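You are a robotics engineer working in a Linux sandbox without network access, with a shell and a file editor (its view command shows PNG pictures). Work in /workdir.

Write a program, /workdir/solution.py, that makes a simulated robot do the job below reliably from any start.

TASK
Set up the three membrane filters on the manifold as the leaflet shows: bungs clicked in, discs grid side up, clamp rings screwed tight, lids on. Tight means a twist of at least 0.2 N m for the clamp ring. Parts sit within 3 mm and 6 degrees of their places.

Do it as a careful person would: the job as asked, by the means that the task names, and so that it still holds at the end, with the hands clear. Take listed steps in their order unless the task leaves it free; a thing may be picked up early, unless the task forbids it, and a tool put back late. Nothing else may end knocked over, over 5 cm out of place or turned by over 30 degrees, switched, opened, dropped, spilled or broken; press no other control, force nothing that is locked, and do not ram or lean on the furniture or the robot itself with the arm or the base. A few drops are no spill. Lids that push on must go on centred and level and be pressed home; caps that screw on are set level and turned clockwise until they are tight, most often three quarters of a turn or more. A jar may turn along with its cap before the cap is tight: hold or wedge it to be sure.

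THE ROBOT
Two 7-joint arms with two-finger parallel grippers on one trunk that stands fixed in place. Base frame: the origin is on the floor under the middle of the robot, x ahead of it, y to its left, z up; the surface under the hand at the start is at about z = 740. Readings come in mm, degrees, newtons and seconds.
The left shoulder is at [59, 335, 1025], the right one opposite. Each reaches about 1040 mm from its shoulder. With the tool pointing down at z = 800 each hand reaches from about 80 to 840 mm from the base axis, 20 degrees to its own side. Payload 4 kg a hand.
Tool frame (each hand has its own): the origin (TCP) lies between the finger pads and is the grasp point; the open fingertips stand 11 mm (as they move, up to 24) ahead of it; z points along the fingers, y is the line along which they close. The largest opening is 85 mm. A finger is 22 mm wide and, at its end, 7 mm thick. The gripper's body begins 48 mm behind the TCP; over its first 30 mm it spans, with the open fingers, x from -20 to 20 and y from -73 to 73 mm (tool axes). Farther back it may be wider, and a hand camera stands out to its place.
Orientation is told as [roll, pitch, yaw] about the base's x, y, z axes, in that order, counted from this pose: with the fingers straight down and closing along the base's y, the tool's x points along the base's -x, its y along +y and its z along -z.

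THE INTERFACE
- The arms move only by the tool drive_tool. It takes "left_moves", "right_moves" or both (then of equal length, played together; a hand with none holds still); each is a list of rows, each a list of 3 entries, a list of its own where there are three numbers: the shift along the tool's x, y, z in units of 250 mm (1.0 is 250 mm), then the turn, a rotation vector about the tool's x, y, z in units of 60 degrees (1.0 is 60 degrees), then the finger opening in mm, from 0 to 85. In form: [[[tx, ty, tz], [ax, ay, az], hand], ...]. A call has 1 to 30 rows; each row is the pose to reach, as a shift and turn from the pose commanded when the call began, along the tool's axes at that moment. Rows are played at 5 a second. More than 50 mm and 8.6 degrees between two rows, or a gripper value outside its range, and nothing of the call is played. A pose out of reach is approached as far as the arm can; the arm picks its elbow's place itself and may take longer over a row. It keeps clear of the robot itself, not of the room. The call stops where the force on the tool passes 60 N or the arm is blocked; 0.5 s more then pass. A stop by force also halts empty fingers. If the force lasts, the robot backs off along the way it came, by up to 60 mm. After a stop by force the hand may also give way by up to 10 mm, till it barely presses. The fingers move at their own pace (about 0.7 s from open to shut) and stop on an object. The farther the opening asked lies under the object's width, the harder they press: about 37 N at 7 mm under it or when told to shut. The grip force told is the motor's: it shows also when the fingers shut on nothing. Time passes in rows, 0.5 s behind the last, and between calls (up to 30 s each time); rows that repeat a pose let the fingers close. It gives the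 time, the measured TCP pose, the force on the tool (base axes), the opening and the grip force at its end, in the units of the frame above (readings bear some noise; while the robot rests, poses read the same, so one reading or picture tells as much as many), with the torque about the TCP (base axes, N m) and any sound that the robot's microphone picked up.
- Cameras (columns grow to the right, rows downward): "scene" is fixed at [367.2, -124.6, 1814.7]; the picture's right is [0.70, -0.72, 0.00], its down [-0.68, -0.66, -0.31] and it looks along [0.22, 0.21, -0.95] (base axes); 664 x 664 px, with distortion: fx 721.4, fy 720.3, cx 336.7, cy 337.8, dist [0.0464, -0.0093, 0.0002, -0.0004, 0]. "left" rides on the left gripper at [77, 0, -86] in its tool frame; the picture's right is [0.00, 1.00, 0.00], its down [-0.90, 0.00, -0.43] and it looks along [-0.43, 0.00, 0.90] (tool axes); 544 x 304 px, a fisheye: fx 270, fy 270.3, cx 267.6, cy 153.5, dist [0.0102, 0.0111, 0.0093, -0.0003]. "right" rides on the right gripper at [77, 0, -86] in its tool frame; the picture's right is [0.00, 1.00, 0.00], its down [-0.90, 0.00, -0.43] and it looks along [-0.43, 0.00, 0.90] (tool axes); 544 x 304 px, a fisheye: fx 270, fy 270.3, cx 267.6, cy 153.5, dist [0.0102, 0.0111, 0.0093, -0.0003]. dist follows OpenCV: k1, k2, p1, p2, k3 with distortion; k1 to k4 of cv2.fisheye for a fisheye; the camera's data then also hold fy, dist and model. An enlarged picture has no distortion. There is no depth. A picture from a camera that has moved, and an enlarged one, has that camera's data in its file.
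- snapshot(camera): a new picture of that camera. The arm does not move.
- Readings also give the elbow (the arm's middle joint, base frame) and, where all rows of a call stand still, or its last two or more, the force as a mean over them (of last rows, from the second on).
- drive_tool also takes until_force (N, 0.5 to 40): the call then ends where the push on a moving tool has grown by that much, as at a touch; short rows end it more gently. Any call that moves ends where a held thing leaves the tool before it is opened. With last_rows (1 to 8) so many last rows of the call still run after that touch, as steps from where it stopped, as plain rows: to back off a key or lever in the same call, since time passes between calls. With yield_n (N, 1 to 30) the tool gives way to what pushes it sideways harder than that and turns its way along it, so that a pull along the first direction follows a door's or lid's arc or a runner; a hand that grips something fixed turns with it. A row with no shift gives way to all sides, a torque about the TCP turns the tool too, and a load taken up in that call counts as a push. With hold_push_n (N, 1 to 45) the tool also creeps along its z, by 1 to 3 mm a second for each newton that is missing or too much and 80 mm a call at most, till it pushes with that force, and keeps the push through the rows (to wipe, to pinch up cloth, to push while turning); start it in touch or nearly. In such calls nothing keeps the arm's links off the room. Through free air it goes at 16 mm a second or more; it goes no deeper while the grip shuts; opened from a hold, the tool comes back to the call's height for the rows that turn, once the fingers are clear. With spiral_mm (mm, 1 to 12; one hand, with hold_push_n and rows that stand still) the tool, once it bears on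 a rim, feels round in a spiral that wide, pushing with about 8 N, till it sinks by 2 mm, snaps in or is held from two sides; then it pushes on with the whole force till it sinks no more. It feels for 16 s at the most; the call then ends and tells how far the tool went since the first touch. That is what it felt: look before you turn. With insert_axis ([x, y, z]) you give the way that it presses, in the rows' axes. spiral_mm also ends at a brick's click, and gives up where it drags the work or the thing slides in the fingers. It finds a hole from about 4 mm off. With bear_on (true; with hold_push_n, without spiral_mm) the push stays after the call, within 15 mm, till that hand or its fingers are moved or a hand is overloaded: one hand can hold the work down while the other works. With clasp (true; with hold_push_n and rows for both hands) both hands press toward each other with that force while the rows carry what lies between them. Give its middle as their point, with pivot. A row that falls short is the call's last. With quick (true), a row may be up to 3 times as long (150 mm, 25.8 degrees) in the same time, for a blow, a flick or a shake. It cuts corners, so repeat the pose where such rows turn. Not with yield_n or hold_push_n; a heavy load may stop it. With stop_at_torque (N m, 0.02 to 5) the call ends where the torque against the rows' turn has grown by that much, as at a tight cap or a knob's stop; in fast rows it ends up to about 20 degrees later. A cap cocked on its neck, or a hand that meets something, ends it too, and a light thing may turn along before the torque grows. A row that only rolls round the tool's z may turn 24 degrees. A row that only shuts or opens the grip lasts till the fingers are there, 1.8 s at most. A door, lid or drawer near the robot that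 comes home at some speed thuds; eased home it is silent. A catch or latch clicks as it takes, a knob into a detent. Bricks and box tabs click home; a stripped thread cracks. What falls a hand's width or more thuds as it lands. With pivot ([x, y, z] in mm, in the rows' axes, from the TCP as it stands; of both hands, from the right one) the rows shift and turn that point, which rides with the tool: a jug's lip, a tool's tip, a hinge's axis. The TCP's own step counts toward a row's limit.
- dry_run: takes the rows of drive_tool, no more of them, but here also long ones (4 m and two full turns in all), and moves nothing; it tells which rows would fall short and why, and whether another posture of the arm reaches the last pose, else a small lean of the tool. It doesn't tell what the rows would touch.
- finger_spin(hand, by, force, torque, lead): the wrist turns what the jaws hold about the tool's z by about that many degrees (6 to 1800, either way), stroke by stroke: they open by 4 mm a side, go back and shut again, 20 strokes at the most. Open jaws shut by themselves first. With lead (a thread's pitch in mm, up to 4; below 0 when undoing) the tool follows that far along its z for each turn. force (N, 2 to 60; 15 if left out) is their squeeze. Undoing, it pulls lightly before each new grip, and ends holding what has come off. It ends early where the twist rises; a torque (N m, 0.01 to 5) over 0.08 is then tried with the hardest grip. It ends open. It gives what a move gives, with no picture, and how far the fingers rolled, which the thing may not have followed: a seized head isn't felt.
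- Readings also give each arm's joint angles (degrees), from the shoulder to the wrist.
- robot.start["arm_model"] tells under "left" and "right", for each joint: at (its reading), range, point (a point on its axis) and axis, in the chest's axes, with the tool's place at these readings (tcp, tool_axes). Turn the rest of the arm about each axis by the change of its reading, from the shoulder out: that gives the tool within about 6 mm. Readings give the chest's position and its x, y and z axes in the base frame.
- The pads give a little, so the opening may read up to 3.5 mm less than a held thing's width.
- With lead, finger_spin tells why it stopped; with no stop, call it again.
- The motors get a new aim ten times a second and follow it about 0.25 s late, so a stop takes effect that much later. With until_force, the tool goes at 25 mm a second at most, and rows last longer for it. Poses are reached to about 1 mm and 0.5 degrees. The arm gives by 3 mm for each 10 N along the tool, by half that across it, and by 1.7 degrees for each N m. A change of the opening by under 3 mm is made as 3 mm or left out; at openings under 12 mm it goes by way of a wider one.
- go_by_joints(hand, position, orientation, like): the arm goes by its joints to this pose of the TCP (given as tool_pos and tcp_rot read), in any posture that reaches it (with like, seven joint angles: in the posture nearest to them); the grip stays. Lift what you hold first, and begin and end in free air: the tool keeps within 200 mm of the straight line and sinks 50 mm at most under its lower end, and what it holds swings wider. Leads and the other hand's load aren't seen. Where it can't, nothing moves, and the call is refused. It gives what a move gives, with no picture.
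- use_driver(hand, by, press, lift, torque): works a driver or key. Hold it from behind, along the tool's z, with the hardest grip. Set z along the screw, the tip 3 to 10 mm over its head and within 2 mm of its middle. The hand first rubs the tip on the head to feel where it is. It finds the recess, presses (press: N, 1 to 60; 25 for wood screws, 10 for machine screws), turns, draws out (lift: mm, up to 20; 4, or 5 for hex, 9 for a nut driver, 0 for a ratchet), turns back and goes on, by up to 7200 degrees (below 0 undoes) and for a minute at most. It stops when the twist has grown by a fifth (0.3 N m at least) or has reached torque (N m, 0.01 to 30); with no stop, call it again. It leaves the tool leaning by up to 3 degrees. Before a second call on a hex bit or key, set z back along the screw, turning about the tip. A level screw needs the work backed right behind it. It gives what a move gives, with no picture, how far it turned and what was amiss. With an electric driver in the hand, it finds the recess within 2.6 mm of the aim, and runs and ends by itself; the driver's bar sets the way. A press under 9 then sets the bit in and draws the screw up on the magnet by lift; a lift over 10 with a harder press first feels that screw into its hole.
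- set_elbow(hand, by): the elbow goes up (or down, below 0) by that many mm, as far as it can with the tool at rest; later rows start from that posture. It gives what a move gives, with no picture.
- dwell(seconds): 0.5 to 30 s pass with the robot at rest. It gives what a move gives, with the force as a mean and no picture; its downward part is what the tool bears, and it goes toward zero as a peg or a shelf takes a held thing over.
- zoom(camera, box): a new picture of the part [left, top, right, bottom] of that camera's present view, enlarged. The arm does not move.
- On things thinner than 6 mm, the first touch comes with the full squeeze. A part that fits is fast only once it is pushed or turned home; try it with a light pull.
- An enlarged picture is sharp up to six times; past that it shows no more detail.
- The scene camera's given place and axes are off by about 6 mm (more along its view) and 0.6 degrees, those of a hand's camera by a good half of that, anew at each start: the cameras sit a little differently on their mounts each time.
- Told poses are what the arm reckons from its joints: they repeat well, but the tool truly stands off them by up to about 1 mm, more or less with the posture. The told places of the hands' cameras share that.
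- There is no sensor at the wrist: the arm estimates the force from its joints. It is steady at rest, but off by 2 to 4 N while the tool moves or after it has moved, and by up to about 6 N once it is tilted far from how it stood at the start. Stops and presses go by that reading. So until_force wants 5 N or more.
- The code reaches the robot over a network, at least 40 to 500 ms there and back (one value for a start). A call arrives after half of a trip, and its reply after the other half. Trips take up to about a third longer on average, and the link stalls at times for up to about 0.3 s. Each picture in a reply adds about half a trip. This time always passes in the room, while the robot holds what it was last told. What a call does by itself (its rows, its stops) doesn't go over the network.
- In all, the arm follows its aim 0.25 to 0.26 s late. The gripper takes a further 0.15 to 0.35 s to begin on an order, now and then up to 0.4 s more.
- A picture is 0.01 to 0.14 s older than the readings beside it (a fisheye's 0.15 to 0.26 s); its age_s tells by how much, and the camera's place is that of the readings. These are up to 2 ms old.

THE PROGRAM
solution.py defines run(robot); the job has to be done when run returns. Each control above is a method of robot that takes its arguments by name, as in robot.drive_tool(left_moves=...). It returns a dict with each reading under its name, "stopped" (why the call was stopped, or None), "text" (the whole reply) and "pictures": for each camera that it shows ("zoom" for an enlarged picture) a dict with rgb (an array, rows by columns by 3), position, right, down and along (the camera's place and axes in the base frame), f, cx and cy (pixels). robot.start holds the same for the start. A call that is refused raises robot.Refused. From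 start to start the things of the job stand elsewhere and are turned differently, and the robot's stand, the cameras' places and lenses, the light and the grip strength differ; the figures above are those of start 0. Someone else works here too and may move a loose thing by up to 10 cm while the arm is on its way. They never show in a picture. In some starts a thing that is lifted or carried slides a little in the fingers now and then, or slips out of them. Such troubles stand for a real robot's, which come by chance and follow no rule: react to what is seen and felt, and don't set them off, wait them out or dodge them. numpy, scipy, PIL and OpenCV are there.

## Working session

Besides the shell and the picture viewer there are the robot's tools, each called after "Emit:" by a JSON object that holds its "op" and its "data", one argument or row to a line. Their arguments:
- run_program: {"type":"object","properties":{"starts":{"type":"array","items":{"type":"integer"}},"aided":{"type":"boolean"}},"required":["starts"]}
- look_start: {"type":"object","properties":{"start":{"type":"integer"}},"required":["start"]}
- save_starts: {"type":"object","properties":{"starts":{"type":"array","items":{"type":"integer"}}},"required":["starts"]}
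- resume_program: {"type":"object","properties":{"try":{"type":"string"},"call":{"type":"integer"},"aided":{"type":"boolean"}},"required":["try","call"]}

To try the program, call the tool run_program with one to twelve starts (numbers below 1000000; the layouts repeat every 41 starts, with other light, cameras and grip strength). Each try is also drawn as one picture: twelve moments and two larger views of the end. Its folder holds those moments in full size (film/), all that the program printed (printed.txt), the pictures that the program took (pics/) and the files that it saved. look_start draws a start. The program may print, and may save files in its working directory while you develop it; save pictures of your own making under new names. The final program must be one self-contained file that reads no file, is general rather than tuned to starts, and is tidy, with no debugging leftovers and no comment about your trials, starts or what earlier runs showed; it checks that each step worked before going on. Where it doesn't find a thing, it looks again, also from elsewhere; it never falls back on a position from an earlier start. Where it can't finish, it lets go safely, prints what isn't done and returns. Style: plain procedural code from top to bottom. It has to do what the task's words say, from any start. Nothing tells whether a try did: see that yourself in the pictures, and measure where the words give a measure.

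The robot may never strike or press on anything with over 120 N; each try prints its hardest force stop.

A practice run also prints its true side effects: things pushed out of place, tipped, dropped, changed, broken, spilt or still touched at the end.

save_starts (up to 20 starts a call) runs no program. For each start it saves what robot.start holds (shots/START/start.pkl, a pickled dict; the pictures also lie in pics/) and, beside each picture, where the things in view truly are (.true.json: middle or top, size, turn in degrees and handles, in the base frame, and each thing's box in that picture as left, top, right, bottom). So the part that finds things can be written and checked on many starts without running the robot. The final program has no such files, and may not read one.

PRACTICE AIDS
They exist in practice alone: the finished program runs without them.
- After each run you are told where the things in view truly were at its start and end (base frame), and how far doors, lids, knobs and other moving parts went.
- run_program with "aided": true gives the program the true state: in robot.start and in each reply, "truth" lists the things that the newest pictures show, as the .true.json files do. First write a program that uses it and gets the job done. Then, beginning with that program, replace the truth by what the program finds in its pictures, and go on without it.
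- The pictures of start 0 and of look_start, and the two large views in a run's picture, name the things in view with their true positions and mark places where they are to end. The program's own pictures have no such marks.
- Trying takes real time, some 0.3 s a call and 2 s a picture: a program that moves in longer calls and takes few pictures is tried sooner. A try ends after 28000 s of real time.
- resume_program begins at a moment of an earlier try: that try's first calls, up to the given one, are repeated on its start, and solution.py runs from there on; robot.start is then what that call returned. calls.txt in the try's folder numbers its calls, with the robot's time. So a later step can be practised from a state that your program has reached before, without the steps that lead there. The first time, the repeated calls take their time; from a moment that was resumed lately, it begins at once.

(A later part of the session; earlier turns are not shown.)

```bash
cd /workdir; cat src/c_vision.py src/d_survey.py
```

```text
# ---------------------------------------------------------------- cameras and edge models

def camera(view):
    """The camera's place and axes, corrected for the error of its mount."""
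    told = Rotation.from_matrix(np.array([view["right"], view["down"], view["along"]]).T).as_matrix()
    error = mount[view["hand"]]
    return view["position"] + told @ error[:3], told @ turn(error[3:], 1)


def project(view, points):
    eye, axes = camera(view)
    c = (points - eye) @ axes
    if view.get("model") == "fisheye":
        off = np.hypot(c[..., 0], c[..., 1]) + 1e-9
        theta = np.arctan2(off, c[..., 2])
        scale = theta * np.polyval([*view["dist"][::-1], 1], theta**2) / off
    else:
        scale = 1 / np.maximum(c[..., 2], 1)
    return c[..., :2] * scale[..., None] * [view["f"], view.get("fy", view["f"])] + [view["cx"], view["cy"]]


def finger_blocks(opening):
    """Boxes in the tool's frame that hide things from the hand's camera."""
    gap, tip = opening / 2, fingertip(opening)
    blocks = [((-11.5, gap + 1, tip - 40), (11.5, gap + 11, tip + 0.5)), ((-20, gap, -70), (20, gap + 32, tip - 36))]
    return blocks + [((a[0], -b[1], a[2]), (b[0], -a[1], b[2])) for a, b in blocks]


def look(robot, hand, part=None, margin=0.0):
    """A picture from the hand's camera: all of it, or enlarged round a part."""
    place, spin = pose(hand)
    extras = {"hand": hand, "tool": (place, spin), "blocks": finger_blocks(now[hand + "_opening"])}
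    if part:
        view = {**lens[hand], **extras, "position": place + spin @ lens[hand]["position"]}
        view.update({name: spin @ lens[hand][name] for name in ("right", "down", "along")})
        pixels = project(view, skin(part))
        half = np.ptp(pixels, axis=0).max() / 2 + margin * view["f"] / np.linalg.norm(middle(part) - view["position"])
        size = np.array(view["rgb"].shape[1::-1])
        half = min(half, size[1] / 2)
        centre = np.clip((pixels.min(0) + pixels.max(0)) / 2, half, size - half)
        box = [int(edge) for edge in (*(centre - half), *(centre + half))]
        return {**robot.zoom(camera=hand, box=box)["pictures"]["zoom"], **extras}
    if hand in held:
        extras["blocks"].append((skin(held[hand]).min(0), skin(held[hand]).max(0)))
    return {**robot.snapshot(camera=hand)["pictures"][hand], **extras}


def in_sight(view, points, margin=0.0):
    pixels, border = project(view, points), 4 + 2.5 * margin
    seen = ((pixels > border) & (pixels < np.array(view["rgb"].shape[1::-1]) - 1 - border)).all(1)
    seen &= points[:, 2] > view.get("hidden_below", 0)
    place, spin = view["tool"]
    start = (points - place) @ spin
    way = (camera(view)[0] - place) @ spin - start + 1e-6
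    for low, high in view["blocks"]:
        a, b = (np.subtract(low, margin) - start) / way, (np.add(high, margin) - start) / way
        seen &= np.maximum(np.minimum(a, b).max(1), 0) > np.minimum(np.maximum(a, b).min(1), 1)
    return seen


def outline(part, eye, spacing):
    """Points and tangents of those edges of the part that it doesn't hide from the eye itself."""
    kind, axis = part["kind"], part["axis"]
    side = unit(np.cross(axis, eye - part["base"] + 1e-3))
    axes = np.array([np.cross(side, axis), side, axis])
    eye = axes @ (eye - part["base"])
    points, tangents = [], []
    for radius, z in RIMS[kind]:
        a = np.linspace(0, 2 * np.pi, int(2 * np.pi * radius / spacing) + 1, endpoint=False)
        points.append(np.c_[radius * np.cos(a), radius * np.sin(a), 0 * a + z])
        tangents.append(np.c_[-np.sin(a), np.cos(a), 0 * a])
    for _, radius, low, high in TUBES[kind]:
        if eye[0] > 2 * radius:
            a, pitch = np.arccos(radius / eye[0]), spacing * np.linalg.norm(eye) / eye[0]
            for z in np.arange(low + pitch / 2, high - 1, pitch):
                points.append([(radius * np.cos(a), s * radius * np.sin(a), z) for s in (-1, 1)])
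                tangents.append([UP, UP])
    points, tangents = np.vstack(points), np.vstack(tangents)
    way = eye - points + 1e-6
    nearest = -(points[:, :2] * way[:, :2]).sum(1) / (way[:, :2]**2).sum(1)
    seen = np.ones(len(points), bool)
    for inner, outer, low, high in TUBES[kind]:
        ends = np.clip(np.sort((np.array([low + 0.1, high - 0.1]) - points[:, 2:]) / way[:, 2:], 1), 0, 1)
        along = np.c_[ends, np.clip(nearest, ends[:, 0], ends[:, 1])]
        off = np.linalg.norm(points[:, None, :2] + along[..., None] * way[:, None, :2], axis=2)
        seen &= (ends[:, 0] == ends[:, 1]) | (off.min(1) > outer - 0.15) | (off.max(1) < inner + 0.15)
    return part["base"] + points[seen] @ axes, tangents[seen] @ axes


def trace(view, part, spacing, unhidden=True):
    """The outline's points, their pixels and their normals in the picture."""
    points, tangents = outline(part, camera(view)[0], spacing)
    if view.get("squash"):
        closing = view["tool"][1][:, 1]
        points = points - view["squash"] * np.outer((points - middle(part)) @ closing, closing)
    if unhidden:
        seen = in_sight(view, points)
        points, tangents = points[seen], tangents[seen]
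    pixels = project(view, points)
    return points, pixels, unit(project(view, points + 0.1 * tangents) - pixels)[:, ::-1] * [1, -1]


def sample(image, pixels):
    pixels = pixels.astype(np.float32)
    return cv2.remap(image, pixels[..., 0], pixels[..., 1], cv2.INTER_LINEAR)


def edge_field(view, blur):
    """The direction of each pixel's edge as a doubled angle, near unit length on clear edges."""
    if ("field", blur) not in view:
        image = cv2.GaussianBlur(np.log(view["rgb"].astype(np.float32) + 20), (0, 0), blur)
        gx, gy = cv2.Sobel(image, -1, 1, 0), cv2.Sobel(image, -1, 0, 1)
        xx, yy, xy = (gx * gx).sum(2), (gy * gy).sum(2), (gx * gy).sum(2)
        total = xx + yy + 3 * np.median(xx + yy) + (0.25 / blur)**2
        view["field", blur] = np.dstack([(xx - yy) / total, 2 * xy / total])
    return view["field", blur]


def match(view, part, shifts, blur, spacing, unhidden=True):
    """How well the outline lies on the picture's edges (1 at best) for each small shift of the part."""
    points, pixels, normals = trace(view, part, spacing, unhidden)
    if len(points) < 12:
        return np.zeros(len(shifts))
    slides = project(view, points.mean(0) + shifts) - project(view, points.mean(0))
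    field = sample(edge_field(view, blur), pixels + slides[:, None])
    doubled = np.c_[normals[:, 0]**2 - normals[:, 1]**2, 2 * normals[:, 0] * normals[:, 1]]
    return field.reshape(len(shifts), -1) @ doubled.ravel() / len(points)


def edge_offsets(view, pixels, normals, reach):
    """Pixels from each point to the likeliest edge along its normal, and how clear that edge is."""
    if "smooth" not in view:
        view["smooth"] = cv2.GaussianBlur(view["rgb"].astype(np.float32), (0, 0), 0.9)
    steps = np.arange(-reach - 2, reach + 2.1, 0.5)
    line = pixels[:, None] + steps[:, None] * normals[:, None]
    beside = (normals[:, ::-1] * [1, -1])[:, None]
    colour = sum(sample(view["smooth"], line + k * beside) for k in (-1.5, 0, 1.5)) / 3
    slope = np.linalg.norm(colour[:, 4:] - colour[:, :-4], axis=2) / (np.sqrt(colour[:, 2:-2].mean(2)) + 2)
    steps, inner = steps[3:-3], slope[:, 1:-1]
    merit = ((inner >= slope[:, :-2]) & (inner > slope[:, 2:])) * np.sqrt(inner) * np.exp(-(steps / reach)**2)
    best, rows = merit.argmax(1), np.arange(len(pixels))
    a, b, c = (slope[rows, best + k] for k in range(3))
    offsets = steps[best] + np.clip(0.25 * (a - c) / (a - 2 * b + c - 1e-6), -0.5, 0.5)
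    return offsets, (merit.max(1) > 0) * b**2 / (b**2 + 0.5)


def fit(view, part, tilt, rise):
    """Pulls the outline onto the edges, within about tilt and rise; gives the part and the share that fits."""
    kind, axis = part["kind"], part["axis"]
    across = frame(axis).T[:2]
    prior = np.diag(np.array([5, 5, rise, np.radians(tilt), np.radians(tilt)])**-2)
    top, total, share = part["base"] + axis * HEIGHT[kind], np.zeros(5), 0.0
    for reach in (5, 4, 3, 3, 2.5, 2.5):
        points, pixels, normals = trace(view, make_part(kind, top - axis * HEIGHT[kind], axis), 1.2)
        if len(points) < 30:
            return part, 0.0
        misses, clear = edge_offsets(view, pixels, normals, reach)
        moves = [*np.eye(3), *(np.cross(a, points - top) for a in across)]
        rows = np.stack([((project(view, points + m / 1e3) - pixels) * normals).sum(1) * 1e3 for m in moves], 1)
        step = np.zeros(5)
        for width in reach / np.array([1.5, 2, 3, 3]):
            weighted = rows.T * clear / (1 + ((misses - rows @ step) / width)**2)**2 / 8
            step = np.linalg.solve(weighted @ rows + prior, weighted @ misses - prior @ total)
        total, top = total + step, top + step[:3]
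        axis = Rotation.from_rotvec(step[3:] @ across).apply(axis)
        share = float(np.mean(clear * (np.abs(misses - rows @ step) < 1.2)))
    return make_part(kind, top - axis * HEIGHT[kind], axis), share


def search(view, part, span, tilt, hinges, level):
    """The best fit, and its share, from a coarse and a fine scan of places and of tilts about the hinges."""
    kind, centre = part["kind"], middle(part)
    axes = [part["axis"]] + [turn(hinge, a) @ part["axis"] for hinge in hinges
                             for a in np.arange(-tilt, tilt + 1, 6) if a]
    guesses = [make_part(kind, centre - axis * HEIGHT[kind] / 2, axis) for axis in axes]
    across = np.eye(3) if level else frame(unit(centre - camera(view)[0])).T
    for reach, step, deep, blur in ((span, 1.0, 4, 3.0), (1.6, 0.32, 1.5, 1.3)):
        line = np.arange(-reach, reach + 0.01, step)
        layers = 0 if level else reach // deep
        shifts, depths = grid(line, line) @ across, np.arange(-layers, layers + 1) * deep
        tried = []
        for guess, depth in product(guesses, depths):
            placed = moved(guess, depth * across[2], np.eye(3))
            scores = match(view, placed, shifts, blur, 2.5)
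            tried.append((scores.max(), moved(placed, shifts[scores.argmax()], np.eye(3))))
        guesses = [guess for _, guess in sorted(tried, key=lambda entry: -entry[0])[:4]]
    return max((fit(view, guess, tilt, 0.35 if level else 5.0) for guess in guesses), key=lambda entry: entry[1])


def all_hinges(part):
    return list(turn(part["axis"], np.arange(0, 180, 45)) @ frame(part["axis"])[:, 0])


def locate(view, part, span, tilt, hinges=(), level=False):
    """Finds the part within span of where it should be (with level, at its height), tilted about any hinge."""
    found, share = search(view, part, span, tilt, hinges, level)
    if hinges and share < 0.6:
        again = search(view, found, 5, 6, all_hinges(found), level)
        found, share = max((found, share), again, key=lambda entry: entry[1])
    return {**found, "share": share} if share > 0.33 else None


def has_its_colour(views, part):
    """Whether the part's patch in the pictures has its kind's colour, or is as light or dark as it should be."""
    tones = []
    for view in views:
        pixels = trace(view, part, 4, False)[1]
        inside, around = np.zeros((2, *view["rgb"].shape[:2]), np.uint8)
        for mask, scale, value in ((inside, 0.99, 1), (around, 1.6, 1), (around, 1.2, 0)):
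            corners = np.round(pixels.mean(0) + (pixels - pixels.mean(0)) * scale).astype(np.int32)
            cv2.fillConvexPoly(mask, cv2.convexHull(corners), value)
        own, ground = view["rgb"][inside > 0] + 1.0, view["rgb"][around > 0] + 1.0
        if min(len(own), len(ground)) > 20:
            tint = np.clip(3 * np.median(ground / ground.sum(1, keepdims=True), 0), 0.88, 1.12)
            r, g, b = (own / tint / (own / tint).sum(1, keepdims=True)).T
            tones.append([np.mean((r - g > 0.15) & (g - b < 0.1)), np.mean(b - r > 0.15),
                          np.mean((r - b > 0.1) & (g - b > 0.06)), np.median(own) / np.median(ground)])
    if not tones:
        return False
    red, blue, amber, light = np.median(tones, 0)
    plain = max(red, blue, amber) < 0.3
    return {"bung": red > 0.4, "ring": blue > 0.3, "funnel": amber > 0.11, "lid": plain and light < 0.8,
            "holder": plain and light > 0.85, "disc": plain and light > 0.85}[part["kind"]]


def shows_grid(view, disc):
    """Whether the face of the disc that is turned to the camera has lines on it."""
    line = np.arange(-11, 11, 0.2)
    face = middle(disc) + (grid(line, line) + 3 * UP * np.sign(disc["axis"][2])) @ frame(disc["axis"]).T
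    light = sample(view["rgb"].astype(np.float32).mean(2), project(view, face).reshape(len(line), -1, 2))
    return np.mean(light < 0.85 * cv2.dilate(cv2.blur(light, (3, 3)), np.ones((9, 9)))) > 0.1


# ---------------------------------------------------------------- survey of the table

XS, YS = np.arange(190.0, 930, 3), np.arange(-350.0, 640, 3)

# Views for calibrating a camera: the hand's yaw and lean, how far aside and how far away the mark is.
SIGHTS = ((180, 25, 0, 390), (180, 28, 0, 165), (115, 5, 45, 170), (115, 10, -110, 350),
          (180, 0, 0, 160), (245, 5, -45, 170), (245, 10, 110, 350))


def good_sight(view, points, margin=5):
    return in_sight(view, points, margin) & (unit(camera(view)[0] - points)[:, 2] > 0.66)


def score_map(views, model):
    """How well the model matches with its middle over each point of the table."""
    total, count = np.zeros((2, len(XS), len(YS)))
    shifts = grid(XS, YS) - middle(model) * [1, 1, 0]
    for view in views:
        seen = good_sight(view, middle(model) + shifts).reshape(total.shape)
        scores = np.zeros(total.shape, np.float32)
        for i in range(0, len(XS), 24):
            for j in range(0, len(YS), 24):
                tile = np.s_[i:i + 24, j:j + 24]
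                here = shifts.reshape(*total.shape, 3)[tile][seen[tile]]
                if len(here):
                    placed = moved(model, here.mean(0), np.eye(3))
                    scores[tile][seen[tile]] = match(view, placed, here - here.mean(0), 1.0, 5, False)
        total += 0.7 * seen * cv2.dilate(scores, np.ones((3, 3))) + 0.3 * scores
        count += seen
    return total / (count + 0.3)


def resting(kind, rise, heading=0.0, floor=TABLE):
    """A part at rest with its axis this far above level."""
    axis = turn(UP, heading) @ turn(LEFT, -rise) @ AHEAD
    return make_part(kind, UP * (floor - skin(make_part(kind, np.zeros(3), axis))[:, 2].min()), axis)


def candidates(views, model):
    """Parts like the model, each with its score as a share of a good match for that kind."""
    good = {"bung": 0.76, "holder": 0.56, "disc": 0.78, "funnel": 0.55, "ring": 0.8, "lid": 0.72}[model["kind"]]
    scores = score_map(views, model) / good
    tops = np.argwhere((scores == cv2.dilate(scores, np.ones((9, 9)))) & (scores > 0.6))
    found = []
    for i, j in sorted(tops, key=lambda at: -scores[tuple(at)])[:40]:
        part = moved(model, np.array([XS[i], YS[j], 0]) - middle(model) * [1, 1, 0], np.eye(3))
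        if has_its_colour([view for view in views if good_sight(view, middle(part)[None])[0]], part):
            doubts = times_listed(part, world["phantoms"]) + (abs(part["axis"][2]) < 0.99)
            found.append({**part, "score": scores[i, j] - 0.12 * doubts})
    return found


def missing(kind, parts):
    """How many more of this kind there must be, besides these and those in the hands or in place."""
    needed = sum(kind not in stack["has"] for stack in world["stacks"])
    return needed - sum(part["kind"] == kind for part in [*parts, *held.values()])


def choose_parts(found):
    """The best candidates that don't overlap, as many of each kind as are still needed."""
    parts = []
    for part in sorted(found, key=lambda p: -p["score"] - 0.3 * (p["kind"] in ("bung", "funnel", "ring"))):
        taken = [(middle(p), 0.8 * (RADIUS[p["kind"]] + RADIUS[part["kind"]])) for p in parts]
        taken += [(stack["place"], 28) for stack in world["stacks"]]
        if missing(part["kind"], parts) > 0 and all(apart(middle(part), at) > room for at, room in taken):
            parts.append(part)
    return parts


def find_parts(views):
    """Looks for the parts as they usually stand, and then in the ways that missing ones may have fallen."""
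    kinds = [kind for kind in ORDER[1:] if missing(kind, [])]
    models = [resting(kind, 90, floor=TABLE + {"holder": 2, "disc": DISC_BAR}.get(kind, 0)) for kind in kinds]
    models += [resting("holder", -90)] * ("holder" in kinds)
    found = [part for model in models for part in candidates(views, model)]
    for kind in kinds:
        sure = 0.85 if kind in world["dropped"] else 0.65
        if missing(kind, [p for p in choose_parts(found) if p["score"] > sure]):
            models = [resting(kind, 90)] * (kind == "disc")
            models += [resting(kind, rise, heading) for rise in FALLEN[kind]
                       for heading in (range(0, 360, 20) if rise > -90 else (0,))]
            found += [part for model in models for part in candidates(views, model)]
    world["parts"] = choose_parts(found)


def find_manifold(views):
    """Finds the three stacks in their row by their top parts; gives whether it did."""
    stacks = world["stacks"] or [{"has": ["socket"], "fast": True} for _ in range(3)]
    tops = [{"disc": "holder", "ring": "funnel"}.get(stack["has"][-1], stack["has"][-1]) for stack in stacks]
    maps = {kind: score_map(views, make_part(kind, SEAT[kind] * UP)).astype(np.float32) for kind in set(tops)}
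    best, centre, axes = 0.28, None, None
    for yaw in np.arange(-45, 45, 1.0):
        dx, dy, _ = turn(UP, yaw) @ LEFT * SOCKET_PITCH / 3
        trio = np.array([cv2.warpAffine(maps[kind], np.float32([[1, 0, s * dy], [0, 1, s * dx]]), (len(YS), len(XS)))
                         for kind, s in zip(tops, (-1, 0, 1))])
        merit = (trio.min(0) + trio.mean(0)) / 2
        i, j = np.unravel_index(merit.argmax(), merit.shape)
        if merit[i, j] > best:
            best, centre, axes = merit[i, j], np.array([XS[i], YS[j], 0]), turn(UP, yaw)
    if centre is None:
        return False
    for stack, s in zip(stacks, (1, 0, -1)):
        stack["place"] = centre + s * SOCKET_PITCH * axes[:, 1]
    feet = [(centre + s * 135 * axes[:, 1] + (TABLE + 22) * UP, axes, (46, 9, 22)) for s in (-1, 1)]
    world.update(stacks=stacks, manifold=[(centre + (TABLE + 25) * UP, axes, (16, 170, 25)), *feet])
    return True


def step_map(views, spots, across):
    """How much lighter it gets across each of a grid of points on the table."""
    steps = []
    for view in views:
        light = cv2.GaussianBlur(np.log(view["rgb"].astype(np.float32).mean(2) + 20), (0, 0), 0.8)
        step = sample(light, project(view, spots + 2.5 * across)) - sample(light, project(view, spots - 2.5 * across))
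        seen = good_sight(view, spots.reshape(-1, 3), 2).reshape(step.shape)
        steps.append((np.tanh(step / 0.25) * seen, seen))
    total, count = np.sum(steps, 0)
    return total / np.maximum(count, 1)


def find_room(views):
    """Boxes round the wall on the left, the leaflet and whatever stands to the right of the parts."""
    centre = world["stacks"][1]["place"]
    places = np.array([middle(part) for part in world["parts"]] + [centre])
    front, leftmost, rightmost = places[:, 0].min(), places[:, 1].max(), places[:, 1].min()

    xs, ys = np.arange(front, front + 420, 6), np.arange(leftmost + 15, leftmost + 300, 1.5)
    steps = np.abs(step_map(views, grid(xs, ys, [TABLE]).reshape(len(xs), -1, 3), LEFT).mean(0))
    wall = ys[steps.argmax()] if steps.max() > 0.15 else leftmost + 30
    world.update(wall=wall, front=front)

    xs, ys, best = np.arange(40, 240, 2), np.arange(-360, 360, 6), (-1, None, None)
    for yaw in np.arange(-9, 9.1, 1.5):
        spots = (grid(xs, ys, [TABLE]) @ turn(UP, yaw).T + centre).reshape(len(xs), -1, 3)
        steps = cv2.blur(step_map(views, spots, AHEAD), (70, 1), borderType=cv2.BORDER_CONSTANT)
        at = np.unravel_index(steps.argmax(), steps.shape)
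        best = max(best, (steps[at], spots[at], turn(UP, yaw) @ turn(LEFT, 28)), key=lambda entry: entry[0])
    _, foot, slope = best
    edge = min(rightmost - 45, foot[1] - 260)
    world["room"] = [(np.array([500, wall + 200, 1000]), np.eye(3), (2000, 200, 2000)),
                     (np.array([foot[0] + 400, 0, 1000]), np.eye(3), (200, 2000, 2000)),
                     (foot + slope @ [100, 0, 150], slope, (100, 215, 200))]
    world["clutter"] = [(np.array([front + 450, edge - 400, TABLE]), np.eye(3), (500, 400, 80)),
                        (np.array([foot[0], edge - 430, TABLE]) + slope @ [90, 0, 150], slope, (100, 400, 200))]


def photograph_table(robot, attempt):
    """Pictures of the whole table from the left hand, taken from other places at each attempt."""
    dx, dy, dz = ((0, 0, 0), (-35, -90, 15), (25, -45, 50))[attempt % 3]
    views, ys = [], [np.clip(world["wall"] - 190, 320, 420) - 210 * column for column in range(3)]
    park(robot, "right")
    if "left" not in held:
        set_fingers(robot, "left", 85)
    for x, lean in ((400, 0), (450, 22), (600, 32)):
        for y in ys:
            q, slack = inverse("left", np.array([[x + dx, y + dy, TABLE + 300 + dz]]), attitude(180, lean))
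            if slack[0] > 0 and travel(robot, "left", q[0]):
                views.append(look(robot, "left"))
        ys.reverse()
    return views


def survey(robot):
    """Finds the manifold and the loose parts anew; where a part has rolled to, nothing else stands."""
    world["surveys"] += 1
    views = photograph_table(robot, world["surveys"])
    find_manifold(views)
    find_parts(views)
    centre, _, half = world["clutter"][0]
    edge = min([centre[1] + half[1]] + [skin(part)[:, 1].min() - 25 for part in world["parts"]])
    world["clutter"] = [(place + (edge - centre[1] - half[1]) * LEFT, *rest) for place, *rest in world["clutter"]]


def calibrate(robot, hand):
    """Finds the error of the hand camera's mount from near and far views of one part."""
    handy = np.array(REST[hand]) * [1.3, 0.25, 1]
    marks = [part for part in world["parts"] if part["axis"][2] > 0.99 and part["kind"] in ("ring", "bung", "lid")]
    marks.sort(key=lambda part: apart(part["base"], handy) + 150 * (part["kind"] != "ring"))
    park(robot, other(hand))
    set_fingers(robot, hand, 85)
    for mark in marks[:4]:
        sightings = []
        for yaw, lean, aside, distance in SIGHTS:
            changes = grid((0, -20, 20), (0, 12, 24), (0, 40))
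            spins = attitude(yaw + changes[:, 0], lean + changes[:, 1])
            sight = lens[hand]["position"] + aside * lens[hand]["right"] - 0.1 * distance * lens[hand]["down"]
            sight = sight + (distance + changes[:, 2:]) * lens[hand]["along"]
            q, cost = rate(hand, [middle(mark) - (spins @ sight[:, :, None])[..., 0]], spins, 85)
            cost += np.abs(changes).sum(1) / 20
            if cost.min() < 9 and travel(robot, hand, q[cost.argmin()]):
                glide(robot, hand)
                view = look(robot, hand, mark, 18)
                seen = locate(view, mark, 16, 1)
                if not seen:
                    break
                eye, axes = camera(view)
                sightings.append((view, (seen["base"] + HEIGHT[seen["kind"]] * seen["axis"] - eye) @ axes))
        if len(sightings) >= 5 and solve_mount(hand, mark, sightings):
            return True
    return False


def solve_mount(hand, mark, sightings):
    """Fits the mount's error to where the top of the mark was seen; gives whether all sightings agree."""
    def misses(unknown):
        mount[hand], found = unknown[:6], []
        for view, seen in sightings:
            eye, axes = camera(view)
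            miss = (np.array([*unknown[6:], TABLE + HEIGHT[mark["kind"]]]) - eye) @ axes - seen
            trust = (150 / np.linalg.norm(seen))**2 * 0.6
            found.append((miss - (1 - trust) * (miss @ unit(seen)) * unit(seen)) / 0.3)
        return np.r_[np.ravel(found), unknown[:6] / [2.5, 2.5, 5, 0.3, 0.3, 0.3]]

    result = least_squares(misses, np.r_[np.zeros(6), mark["base"][:2]], loss="soft_l1")
    agree = np.abs(misses(result.x)[:-6]).max() < 6
    mount[hand] = result.x[:6] * agree
    return agree


def survey_room(robot):
    """Finds the manifold, the loose parts and the surroundings."""
    for attempt in range(3):
        views = photograph_table(robot, attempt)
        if find_manifold(views):
            find_parts(views)
            find_room(views)
            return True
    return False


def get_bearings(robot):
    """Surveys roughly, calibrates both cameras and surveys again."""
    for hand in HANDS:
        glide(robot, hand, (pose(hand)[0] + np.array(REST[hand])) / 2)
    uncalibrated = HANDS[::-1]
    for _ in range(3):
        if survey_room(robot):
            uncalibrated = [hand for hand in uncalibrated if not calibrate(robot, hand)]
        if not uncalibrated:
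            return survey_room(robot)
    return False
```

```bash
cd /workdir; cat src/b_motion.py
```

```text
# ---------------------------------------------------------------- clearance and motion

TOUCHED = "changed by as much as was asked"


def fingertip(opening):
    """How far the fingertips stand ahead of the TCP."""
    return np.sqrt(57.15**2 - (opening / 2 - 5.5)**2) - 32.6


def hull(opening):
    """The gripper with its camera as balls (x, y, z, radius) in the tool's frame."""
    gap, tip = opening / 2, fingertip(opening)
    balls = [(0, 0, -88, 30), (0, 0, -115, 38), (0, 0, -150, 44), (0, 0, -190, 44), (0, 0, -230, 44),
             (0, 0, -270, 46), (83, 0, -94, 22), (83, 0, -110, 22), (55, 0, -120, 16), (58, 0, -155, 20),
             (-39, 0, -95, 19), (-39, 0, -112, 19)]
    finger = ((3.5, 3.5, 3.5), (4.5, 12, 4), (6, 22, 5), (9, 33, 6), (17, 43, 7), (24, 51, 7))
    for s in (-1, 1):
        balls += [(55, 30 * s, -155, 21), (0, 28 * s, -85, 22), (0, 60 * s, -84, 10),
                  (0, s * (gap / 2 + 42), tip / 2 - 68, 9)]
        for x in (-1, 1):
            balls += [(7.5 * x, s * (gap + y), tip - z, r) for y, z, r in finger]
            balls += [(13 * x, s * (gap + 7.5), tip - 44.5, 6.5), (13 * x, s * (gap / 2 + 10), tip / 2 - 61, 6.5)]
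    return np.array(balls, float)


def bulk(hand, q, opening, load=None):
    """Centres and radii of balls that cover the arm and its load, for rows of joint angles."""
    places, spins, points, _ = forward(hand, q)
    balls = hull(opening)
    if load:
        balls = np.vstack([balls, np.insert(skin(load), 3, 2.0, axis=1)])
    share = np.linspace(0, 1, 6)[:, None]
    centres = [places[:, None] + balls[:, :3] @ spins.transpose(0, 2, 1),
               points[:, [5]] * (1 - share) + points[:, [3]] * share,
               points[:, [3]] * (1 - share[1:3]) + points[:, [1]] * share[1:3]]
    return np.concatenate(centres, 1), np.r_[balls[:, 3], 56, 46, 46, 46, 50, 64, 52, 50]


def posts(skip):
    """Upright cylinders (place, radius, top) round all that stands about, except at skip."""
    found = [(arms[hand]["point"][0], 55, arms[hand]["point"][1, 2] + 60) for hand in HANDS]
    for part in world["parts"]:
        points = skin(part)
        radius = np.linalg.norm((points - middle(part))[:, :2], axis=1).max()
        found.append((middle(part), radius, points[:, 2].max()))
    for stack in world["stacks"]:
        found += [(stack["place"], RADIUS[kind], SEAT[kind] + HEIGHT[kind]) for kind in stack["has"]]
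    return [post for post in found if skip is None or apart(post[0], skip) > 15]


def room_gaps(hand, q, opening, load=None, skip=None):
    """Distances to the table, which fingertips may come nearer, and to each post and box, for rows of joint angles."""
    centres, radii = bulk(hand, q, opening, load)
    gaps = [centres[..., 2] - TABLE + 14 * (radii < 5)]
    for place, radius, top in posts(skip):
        side, over = np.linalg.norm(centres[..., :2] - place[:2], axis=2) - radius, centres[..., 2] - top
        gaps.append(np.where((side > 0) & (over > 0), np.hypot(side, over), np.maximum(side, over)))
    for centre, axes, half in world["manifold"] + world["room"] + world["clutter"] + world["bumps"]:
        out = np.abs((centres - centre) @ axes) - half
        gaps.append(np.linalg.norm(np.maximum(out, 0), axis=2) + np.minimum(out.max(2), 0))
    return (np.array(gaps) - radii).min(2).T


def arm_gap(hand, q, opening, their_q, their_opening):
    """Distance to the other arm, which has one posture for all rows or one for each."""
    mine, radii = bulk(hand, q, opening)
    theirs, sizes = bulk(other(hand), np.atleast_2d(their_q), their_opening)
    square = (mine**2).sum(2)[:, :, None] + (theirs**2).sum(2)[:, None] - 2 * mine @ theirs.transpose(0, 2, 1)
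    return (np.sqrt(np.abs(square)) - radii[:, None] - sizes).min((1, 2))


def crowding(gap):
    return np.where(gap > -6, np.maximum(16 - gap, 0)**2 / 16 + 5 * np.maximum(3 - gap, 0), np.inf)


def rate(hand, stations, spins, opening, load=None, skip=None):
    """Postures at the first station, and a cost, for candidates that each pass all stations in one attitude."""
    first, cost = inverse(hand, stations[0], spins)[0], np.zeros(len(spins))
    for places in stations:
        load = load if places is stations[0] else None
        q, slack = inverse(hand, places, spins, first)
        fine = np.isfinite(cost) & (slack > 3) & (np.abs(q - first).max(1) < 50)
        cost[~fine] = np.inf
        if fine.any():
            gap = np.minimum(room_gaps(hand, q[fine], opening, load, skip).min(1),
                             arm_gap(hand, q[fine], opening, arms[other(hand)]["rest"], 85) - 25)
            cost[fine] = np.maximum(cost[fine], crowding(gap) + np.maximum(22 - slack[fine], 0) / 4)
    return first, cost + np.abs(first[:, 6]) / 120 + np.abs(first[:, 4]) / 60


def follow(robot, hand, poses, **options):
    """Plays tool poses as rows and keeps track of the commanded pose; gives the reason if the call was stopped."""
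    here, facing = aim[hand]
    rows = [[((place - here) @ facing / 250).tolist(),
             (Rotation.from_matrix(facing.T @ spin).as_rotvec(degrees=True) / 60).tolist(), float(asked[hand])]
            for place, spin in poses]
    now.update(robot.drive_tool(**{hand + "_moves": rows}, **options))
    if "snap" in now["text"].partition("heard:")[2].partition("\n")[0]:
        world["snaps"].append(pose(hand)[0])
    place, spin = aim[hand] = poses[-1]
    if TOUCHED in (now["stopped"] or ""):
        way = unit(place - here)
        aim[hand] = here + way * ((pose(hand)[0] - here) @ way), spin
    elif now["stopped"] or "out of reach" in now["text"]:
        aim[hand] = pose(hand)
    return now["stopped"]


def glide(robot, hand, place=None, spin=None, step=40.0, **options):
    """Moves in a straight line; gives the reason if the move was stopped."""
    here, facing = aim[hand]
    shift = np.zeros(3) if place is None else place - here
    swing = np.zeros(3) if spin is None else Rotation.from_matrix(spin @ facing.T).as_rotvec(degrees=True)
    count = int(min(max(np.linalg.norm(shift) / step, np.linalg.norm(swing) / 8), 28)) + 1
    shares = np.arange(1, count + 1) / count
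    return follow(robot, hand, [(here + s * shift, turn(swing, s) @ facing) for s in shares], **options)


def move_by(robot, hand, shift, step=40.0):
    return glide(robot, hand, aim[hand][0] + shift, step=step)


def settle(robot, hand, place, spin):
    """Moves to a pose in free air; gives whether the readings agree with it."""
    for _ in range(3):
        if glide(robot, hand, place, spin, step=25):
            return False
        reached, turned = pose(hand)
        off = np.abs(reached - place) > 1.3
        askew = Rotation.from_matrix(spin.T @ turned).magnitude() > np.radians(2)
        if not (off.any() or askew):
            return True
        aim[hand] = np.where(off, reached, place), turned if askew else spin
    return False


def feel_along(robot, hand, goal, way, stages, force):
    """Nears the goal along a line, stage by stage, until something firm is in the way; gives how far it still is."""
    touches = [np.inf]
    for left in stages:
        while glide(robot, hand, goal - left * way, step=5, until_force=force):
            touches.append((goal - pose(hand)[0]) @ way)
            if TOUCHED not in now["stopped"] or touches[-2] - touches[-1] < 1 or len(touches) > 3:
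                return touches[-1]
    return (goal - pose(hand)[0]) @ way


def set_fingers(robot, hand, opening):
    if opening != asked[hand]:
        asked[hand] = opening
        glide(robot, hand)


def swing_to(robot, hand, q, halvings=4):
    """Goes to a posture by the joints, in legs short enough to be nearly straight; gives whether it got there."""
    path = np.linspace(joints(hand), q, 5)
    places, spins, _, _ = forward(hand, path)
    if not halvings or np.linalg.norm(places - np.linspace(places[0], places[-1], 5), axis=1).max() < 35:
        angles = Rotation.from_matrix(spins[-1] @ FINGERS_DOWN).as_euler("xyz", degrees=True)
        try:
            now.update(robot.go_by_joints(hand=hand, position=places[-1].tolist(), orientation=angles.tolist(),
                                          like=q.tolist()))
        except robot.Refused:
            pass
        else:
            arrived = not now["stopped"] and np.linalg.norm(pose(hand)[0] - places[-1]) < 4
            aim[hand] = (places[-1], spins[-1]) if arrived else pose(hand)
            return arrived
    return halvings > 0 and all(swing_to(robot, hand, leg, halvings - 1) for leg in path[[2, 4]])


def free_space(hand, path):
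    """For each posture, the room above where a loose part could be, to each thing and to the other arm."""
    gaps = room_gaps(hand, path, asked[hand], held.get(hand))
    gaps[:, 0] -= 66
    return np.c_[gaps, arm_gap(hand, path, asked[hand], joints(other(hand)), asked[other(hand)]) - 15]


def within(places, zone):
    """Whether each place is beyond the zone's front and under its ceiling."""
    return (places[:, 0] > zone[0]) & (places[:, 2] < zone[1])


def path_is_clear(hand, first, last, margin, zone):
    """Whether the way by the joints stays in the zone and keeps this margin, or gains it away from its ends."""
    path = np.linspace(first, last, int(np.abs(last - first).max() / 4) + 6)
    places = forward(hand, path)[0]
    if not within(places, zone).all():
        return False
    gaps = free_space(hand, path)
    near_ends = [gaps[i] + np.linalg.norm(places - places[i], axis=1)[:, None] * margin / 180 - 2.5 for i in (0, -1)]
    return (gaps >= np.minimum(margin, np.minimum(*near_ends))).all()


def raised(hand, q, zone):
    """The posture and those straight above it that are no more cramped, each with its lift; low ones are left out."""
    lifts = np.array([0, 35, 70, 110, 160, 230])
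    places, spins, _, _ = forward(hand, q[None])
    places = places + lifts[:, None] * UP
    postures, slack = inverse(hand, places, spins[0], q)
    postures[0], slack[0] = q, 1
    gaps = free_space(hand, postures)
    fine = np.cumprod((slack > 0) & within(places, zone) & (gaps > np.minimum(gaps[0] - 2, 8)).all(1)) > 0
    high = fine & (gaps[:, 0] >= min(gaps[fine, 0].max(), 0))
    return list(zip(lifts[high], postures[high]))


def find_route(hand, q, margin, zone=(-np.inf, np.inf)):
    """How far to rise, the postures to pass and how far to sink on the way to a posture, or None."""
    here = joints(hand)
    starts, ends = raised(hand, here, zone), raised(hand, q, zone)
    for (up, first), (down, last) in sorted(product(starts, ends), key=lambda pair: pair[0][0] + pair[1][0]):
        if path_is_clear(hand, first, last, margin, zone):
            return up, [last], down

    def length(*postures):
        return np.linalg.norm(np.diff([here, *postures, q], axis=0) * [1, 1, 1, 1, 0.4, 0.6, 0.2], axis=1).sum()

    scatter = np.random.default_rng(0).normal(size=(80, 7)) * [25, 20, 0, 20, 15, 20, 20]
    vias = np.vstack([centre + scatter for centre in (arms[hand]["rest"], starts[-1][1], ends[-1][1], (here + q) / 2)])
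    vias = np.clip(vias, *(arms[hand]["range"] + [12, -12]).T)
    vias = vias[(free_space(hand, vias).min(1) > margin) & within(forward(hand, vias)[0], zone)]
    vias = sorted(vias, key=length)[:60]
    (up, first), (down, last) = starts[-1], ends[-1]
    outward = [via for via in vias if path_is_clear(hand, first, via, margin, zone)]
    inward = [via for via in vias if path_is_clear(hand, via, last, margin, zone)]
    for a, b in sorted(product(outward, inward), key=lambda pair: length(*pair))[:100]:
        if path_is_clear(hand, a, b, margin, zone):
            return up, [a, last] if a is b else [a, b, last], down
    return None


def travel(robot, hand, q):
    """Takes the arm to a posture, and a load low and over the table if it can; gives whether it got there."""
    ends = forward(hand, np.array([joints(hand), q]))[0]
    over_table = min(ends[:, 0].min() - 15, world["front"] + 60), ends[:, 2].max() + 100
    route = hand in held and find_route(hand, q, 30, over_table) or find_route(hand, q, 30) or find_route(hand, q, 12)
    if not route:
        return False
    up, postures, down = route
    if up and move_by(robot, hand, up * UP):
        return False
    if not all(swing_to(robot, hand, posture) for posture in postures):
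        return False
    return not (down and move_by(robot, hand, -down * UP))


def step_aside(robot, hand):
    """Moves the hand up and a little to the side that has most room, for another view."""
    place, spin = aim[hand]
    places = place + 25 * UP + 20 * turn(UP, np.arange(0, 360, 45)) @ AHEAD
    q, slack = inverse(hand, places, spin, joints(hand))
    room = room_gaps(hand, q, asked[hand])[:, 1:].min(1)
    glide(robot, hand, places[np.argmax(room + 3 * np.minimum(slack, 0))])


def park(robot, hand):
    return np.abs(joints(hand) - arms[hand]["rest"]).max() < 5 or travel(robot, hand, arms[hand]["rest"])


def park_both(robot, first):
    for hand in (first, other(first), first):
        park(robot, hand)
```

```bash
cd /workdir; cat src/e_grasp.py
```

```text
# ---------------------------------------------------------------- taking parts

LEANS = (0, 12, -14, 24, -28, 35, -42, 45)
STEEP_LEANS = (60, -60, 75, -75, 90, -90)
ROLLS = np.arange(0, 360, 15.0)

# The part already in place on which each kind is lined up.
GUIDE = {"bung": "socket", "holder": "bung", "disc": "holder", "funnel": "holder", "ring": "funnel", "lid": "funnel"}


def top_of(part):
    return skin(part)[:, 2].max()


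def flipped(part):
    return make_part(part["kind"], part["base"] + HEIGHT[part["kind"]] * part["axis"], -part["axis"])


def forget(part):
    world["parts"] = [p for p in world["parts"] if p is not part]


def holds(hand):
    return now[hand + "_finger_force"] > 4 and now[hand + "_opening"] > asked[hand] + 0.5


def best_of(narrow, wide):
    """The fit of a wider search only where it is clearly better."""
    return wide if wide and (not narrow or wide["share"] > narrow["share"] + 0.06) else narrow


def rests(seen):
    """Marks a fit down by how far it would be sunk into the table or, unless it is a disc, above it."""
    if seen:
        gap = skin(seen)[:, 2].min() - TABLE
        seen["share"] -= 0.015 * np.clip(max(-gap - 2, gap - 6 - DISC_BAR * (seen["kind"] == "disc")), 0, 10)
    return seen


def study(robot, hand, part):
    """An enlarged picture of the part, taken at rest."""
    glide(robot, hand)
    return look(robot, hand, part, 18)


def find_loose(robot, hand, part, span):
    """Measures a loose part; one that may have fallen is also tried tilted and the other way up."""
    kind, view = part["kind"], study(robot, hand, part)
    seen = rests(locate(view, part, span, 1))
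    if not seen or kind in world["dropped"] or abs(part["axis"][2]) < 0.999:
        seen = best_of(seen, rests(locate(view, part, span, 30, all_hinges(part))))
        if kind != "disc":
            seen = best_of(seen, rests(locate(view, flipped(part), span, 3)))
    if seen and kind == "disc":
        if abs(seen["base"][2] - TABLE - DISC_BAR) < 2.5 and seen["axis"][2] > 0.99:
            seen = locate(view, make_part("disc", [*seen["base"][:2], TABLE + DISC_BAR]), 3, 0.5, level=True) or seen
        if shows_grid(view, seen) != (seen["axis"][2] > 0):
            seen = flipped(seen)
    if not seen or not has_its_colour([view], seen):
        return None
    ray, sunk = camera(view)[0] - middle(seen), max(TABLE - 1 - skin(seen)[:, 2].min(), 0)
    return {**seen, "base": seen["base"] + sunk * ray / ray[2]}


def grasps(part, end, lean, rolls=ROLLS):
    """Tool places and axes, rolled about the part's axis, that take it by its top (end 0) or underside (end 1)."""
    width, _, level = GRIP[part["kind"]][end]
    sign, corner = 1 - 2 * end, np.clip(-lean / 2.5, -7, 7)
    level += sign * (11 - abs(corner)) * abs(np.sin(np.radians(lean)))
    spins = frame(sign * part["axis"]) @ attitude(rolls, lean)
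    inset = max(abs(lean) - 45, 0) / 5
    return part["base"] + level * part["axis"] - spins @ [corner, 0, fingertip(width) - inset], spins


def nearest_grasp(hand, part, end, lean):
    places, spins = grasps(part, end, lean, np.arange(0, 360, 1.0))
    nearest = (spins * aim[hand][1]).sum((1, 2)).argmax()
    return places[nearest], spins[nearest]


def tips_level(places, spins, opening):
    """Height of the lowest corner of the fingertips."""
    return (places[..., 2] + spins[..., 2, 2] * fingertip(opening)
            - 11 * np.abs(spins[..., 2, 0]) - (opening / 2 + 7) * np.abs(spins[..., 2, 1]))


def deliveries(hand, load, stack):
    """Postures, with their costs, that hold the load upright above and beside its place, both in view."""
    kind, guide = load["kind"], GUIDE[load["kind"]]
    spins = turn(UP, ROLLS) @ frame(load["axis"]).T
    seats = seated(kind, stack)["base"] - spins @ load["base"]
    above = seats + (SEAT[guide] + HEIGHT[guide] + 28 - SEAT[kind]) * UP
    sight = spins[0] @ (load["base"] - lens[hand]["position"])
    aside = max(RADIUS[kind] + RADIUS[guide] - 28 * np.hypot(*sight[:2]) / max(-sight[2], 1), 0)
    beside = above - aside * unit(spins[:, :, 0] * [1, 1, 0])
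    return rate(hand, [beside, above, seats], spins, GRIP[kind][0][0] + 10, load, stack["place"])


def delivery_cost(hand, kind, lean, stack):
    part = seated(kind, stack)
    places, spins = grasps(part, 0, lean)
    return deliveries(hand, relative(part, places[0], spins[0]), stack)[1].min() + abs(lean) / 8


def plan_grasp(part, stack, hands):
    """The hand, the end, the lean and the posture above the part with which it is best taken, or None."""
    best, lies_flat = (90, None), part["kind"] == "disc" and top_of(part) < TABLE + DISC_BAR + 2
    ways = [(0, lean) for lean in LEANS] + [(1, lean) for lean in LEANS + STEEP_LEANS]
    for (end, lean), hand in product(ways, hands):
        across = middle(part)[1] * (1 if hand == "right" else -1)
        extra = 25 * end + abs(lean) * (0.5 if lies_flat else 0.05) + np.interp(across, (-50, 100, 400), (0, 1, 16))
        if extra + abs(lean) / 8 < best[0]:
            places, spins = grasps(part, end, lean)
            width = GRIP[part["kind"]][end][0]
            tips = tips_level(places, spins, width)
            rise = np.outer(max(top_of(part) + 45, TABLE + 90) - tips, UP)
            q, cost = rate(hand, [places + rise, places + rise / 2, places], spins, width + 14, skip=middle(part))
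            cost += extra + 60 * np.abs(spins[:, 2, 1]) + np.where((tips > TABLE - 1) & (spins[:, 2, 2] < 0), 0, np.inf)
            if cost.min() < best[0]:
                cost += abs(lean) / 8 if end else delivery_cost(hand, part["kind"], lean, stack)
                best = min(best, (cost.min(), (hand, end, lean, q[cost.argmin()])), key=lambda entry: entry[0])
    return best[1]


def reach_for(robot, part, stack):
    """Brings the open fingers just above the part, measured from there; gives the hand, end and lean, or None."""
    hands = list(HANDS)
    for _ in range(5):
        plan = plan_grasp(part, stack, hands)
        if not plan:
            return None
        hand, end, lean, q = plan
        width = GRIP[part["kind"]][end][0]
        park(robot, other(hand))
        set_fingers(robot, hand, width + 14)
        if not travel(robot, hand, q):
            hands.remove(hand)
            continue
        for span in (14, 6, 6):
            seen = find_loose(robot, hand, part, span)
            if not seen:
                step_aside(robot, hand)
                seen = find_loose(robot, hand, part, 14)
            if not seen:
                forget(part)
                world["phantoms"].append(part)
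                return None
            shift, tilt = np.linalg.norm(middle(seen) - middle(part)), angle(seen["axis"], part["axis"])
            part.update(seen)
            if shift > 9 or tilt > 10:
                break
            place, spin = nearest_grasp(hand, part, end, lean)
            settle(robot, hand, place + (top_of(part) + 6 - tips_level(place, spin, width)) * UP, spin)
            if span < 14 and shift < 3.5:
                return hand, end, lean
    return None


def close_on(robot, hand, part, end):
    """Closes the fingers; gives whether they hold something as wide as the part."""
    width, opening, _ = GRIP[part["kind"]][end]
    set_fingers(robot, hand, opening)
    if holds(hand) and abs(now[hand + "_opening"] - width) < 3.5:
        held[hand] = relative(part, *pose(hand))
        held[hand]["base"][1] -= middle(held[hand])[1]
        return True
    set_fingers(robot, hand, width + 14)
    return False


def let_go(robot, hand):
    held.pop(hand, None)
    set_fingers(robot, hand, min(round(now[hand + "_opening"]) + 10, 85))


def pick_up(robot, part, stack):
    """Lifts the part, from another side where a finger lands on something; gives the hand and the end, or None."""
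    for _ in range(4):
        reached = reach_for(robot, part, stack)
        if not reached:
            return None
        hand, end, lean = reached
        place, spin = nearest_grasp(hand, part, end, lean)
        blocked = feel_along(robot, hand, place, -UP, (4, 0), 8) > 2.5
        if blocked:
            tips = [pose(hand)[0] + spin @ [0, s * (asked[hand] / 2 + 4), fingertip(asked[hand])] for s in (-1, 1)]
            world["bumps"] += [(tip, np.eye(3), (3, 3, 1)) for tip in tips]
        elif close_on(robot, hand, part, end):
            forget(part)
            world["taken"] = middle(part), spin
        follow(robot, hand, [(aim[hand][0] + lift * UP, spin) for lift in (6, 16, 30, 50, 75)])
        if hand in held:
            return hand, end
    return None


def plan_handover(giver, stack):
    """Postures for both hands, the taker's lean and the part as it will then be held out, or None."""
    taker, load, best = other(giver), held[giver], (60, None)
    onward = {lean: delivery_cost(taker, load["kind"], lean, stack) for lean in LEANS}
    for before, heading, rise in grid((140, 60), (-25, 0, 25), (0, 30)):
        axis = turn(UP, heading) @ (turn(AHEAD, rise) @ LEFT * [1, 1 if taker == "left" else -1, 1])
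        part = make_part(load["kind"], (world["stacks"][1]["place"][0] - before, -30, TABLE + 260), axis)
        offers = frame(axis) @ turn(UP, ROLLS) @ frame(load["axis"]).T
        places = part["base"] - offers @ load["base"]
        q_give, giving = rate(giver, [places, places - 70 * offers[:, :, 2]], offers, asked[giver] + 14, load)
        for lean in sorted(onward, key=onward.get)[:2]:
            places, spins = grasps(part, 0, lean)
            opening = GRIP[load["kind"]][0][0] + 14
            q_take, taking = rate(taker, [places + 60 * axis, places], spins, opening)
            cost = giving[:, None] + taking + onward[lean] + 50 * np.abs(offers[:, :, 1] @ spins[:, :, 1].T)
            i, j = np.unravel_index(cost.argmin(), cost.shape)
            if cost[i, j] < best[0]:
                q_near = inverse(taker, places[[j]], spins[[j]], q_take[j])[0]
                if arm_gap(taker, q_near, opening, q_give[i], asked[giver] + 4)[0] > 2:
                    best = (cost[i, j], (q_give[i], q_take[j], lean))
    return best[1]


def hand_over(robot, giver, stack):
    """Passes a part that was taken by its underside to the other hand, which takes it by its top."""
    taker, plan = other(giver), plan_handover(giver, stack)
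    if not plan:
        return False
    q_give, q_take, lean = plan
    set_fingers(robot, taker, GRIP[held[giver]["kind"]][0][0] + 14)
    if not (travel(robot, giver, q_give) and travel(robot, taker, q_take)):
        return False
    part = moved(held[giver], *pose(giver))
    for distance in (35, 22):
        view = study(robot, taker, part)
        part = best_of(locate(view, part, 8, 4), locate(view, part, 14, 24, [pose(giver)[1][:, 1]]))
        if not part or not holds(giver):
            return False
        place, spin = nearest_grasp(taker, part, 0, lean)
        settle(robot, taker, place + (distance + 0.3 * HEIGHT[part["kind"]]) * part["axis"], spin)
    if feel_along(robot, taker, place, -part["axis"], (8, 3, 0), 7) > 2 or not close_on(robot, taker, part, 0):
        move_by(robot, taker, 70 * part["axis"], step=20)
        return False
    let_go(robot, giver)
    move_by(robot, giver, -80 * aim[giver][1][:, 2], step=20)
    return park(robot, giver)


def lower(robot, hand):
    """Takes the hand and its load straight down as far as there is room."""
    place, spin = aim[hand]
    places = place - np.outer(np.arange(0, 400, 4), UP)
    q, slack = inverse(hand, places, spin, joints(hand))
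    free = (slack > 0) & (room_gaps(hand, q, asked[hand] + 10, held[hand]).min(1) > 0)
    feel_along(robot, hand, places[max(free.argmin() - 1, 0)], -UP, (0,), 6)


def put_back(robot, hand):
    """Sets whatever the hand still carries down where it was taken from, or else right below, and lets go."""
    load, (spot, spin) = held[hand], world["taken"]
    world["dropped"].add(load["kind"])
    if holds(hand):
        park(robot, other(hand))
        spins = turn(UP, ROLLS) @ spin
        lowest = (skin(load) @ spin.T)[:, 2].min()
        places = np.array([*spot[:2], TABLE - lowest]) - spins @ middle(load) * [1, 1, 0]
        q, cost = rate(hand, [places + 90 * UP, places + 4 * UP], spins, asked[hand] + 14, load)
        if np.isfinite(cost.min()) and travel(robot, hand, q[cost.argmin()]):
            feel_along(robot, hand, places[cost.argmin()], -UP, (40, 10, -8), 6)
        elif holds(hand):
            lower(robot, hand)
        let_go(robot, hand)
        move_by(robot, hand, 80 * UP, step=20)
    else:
        let_go(robot, hand)
```

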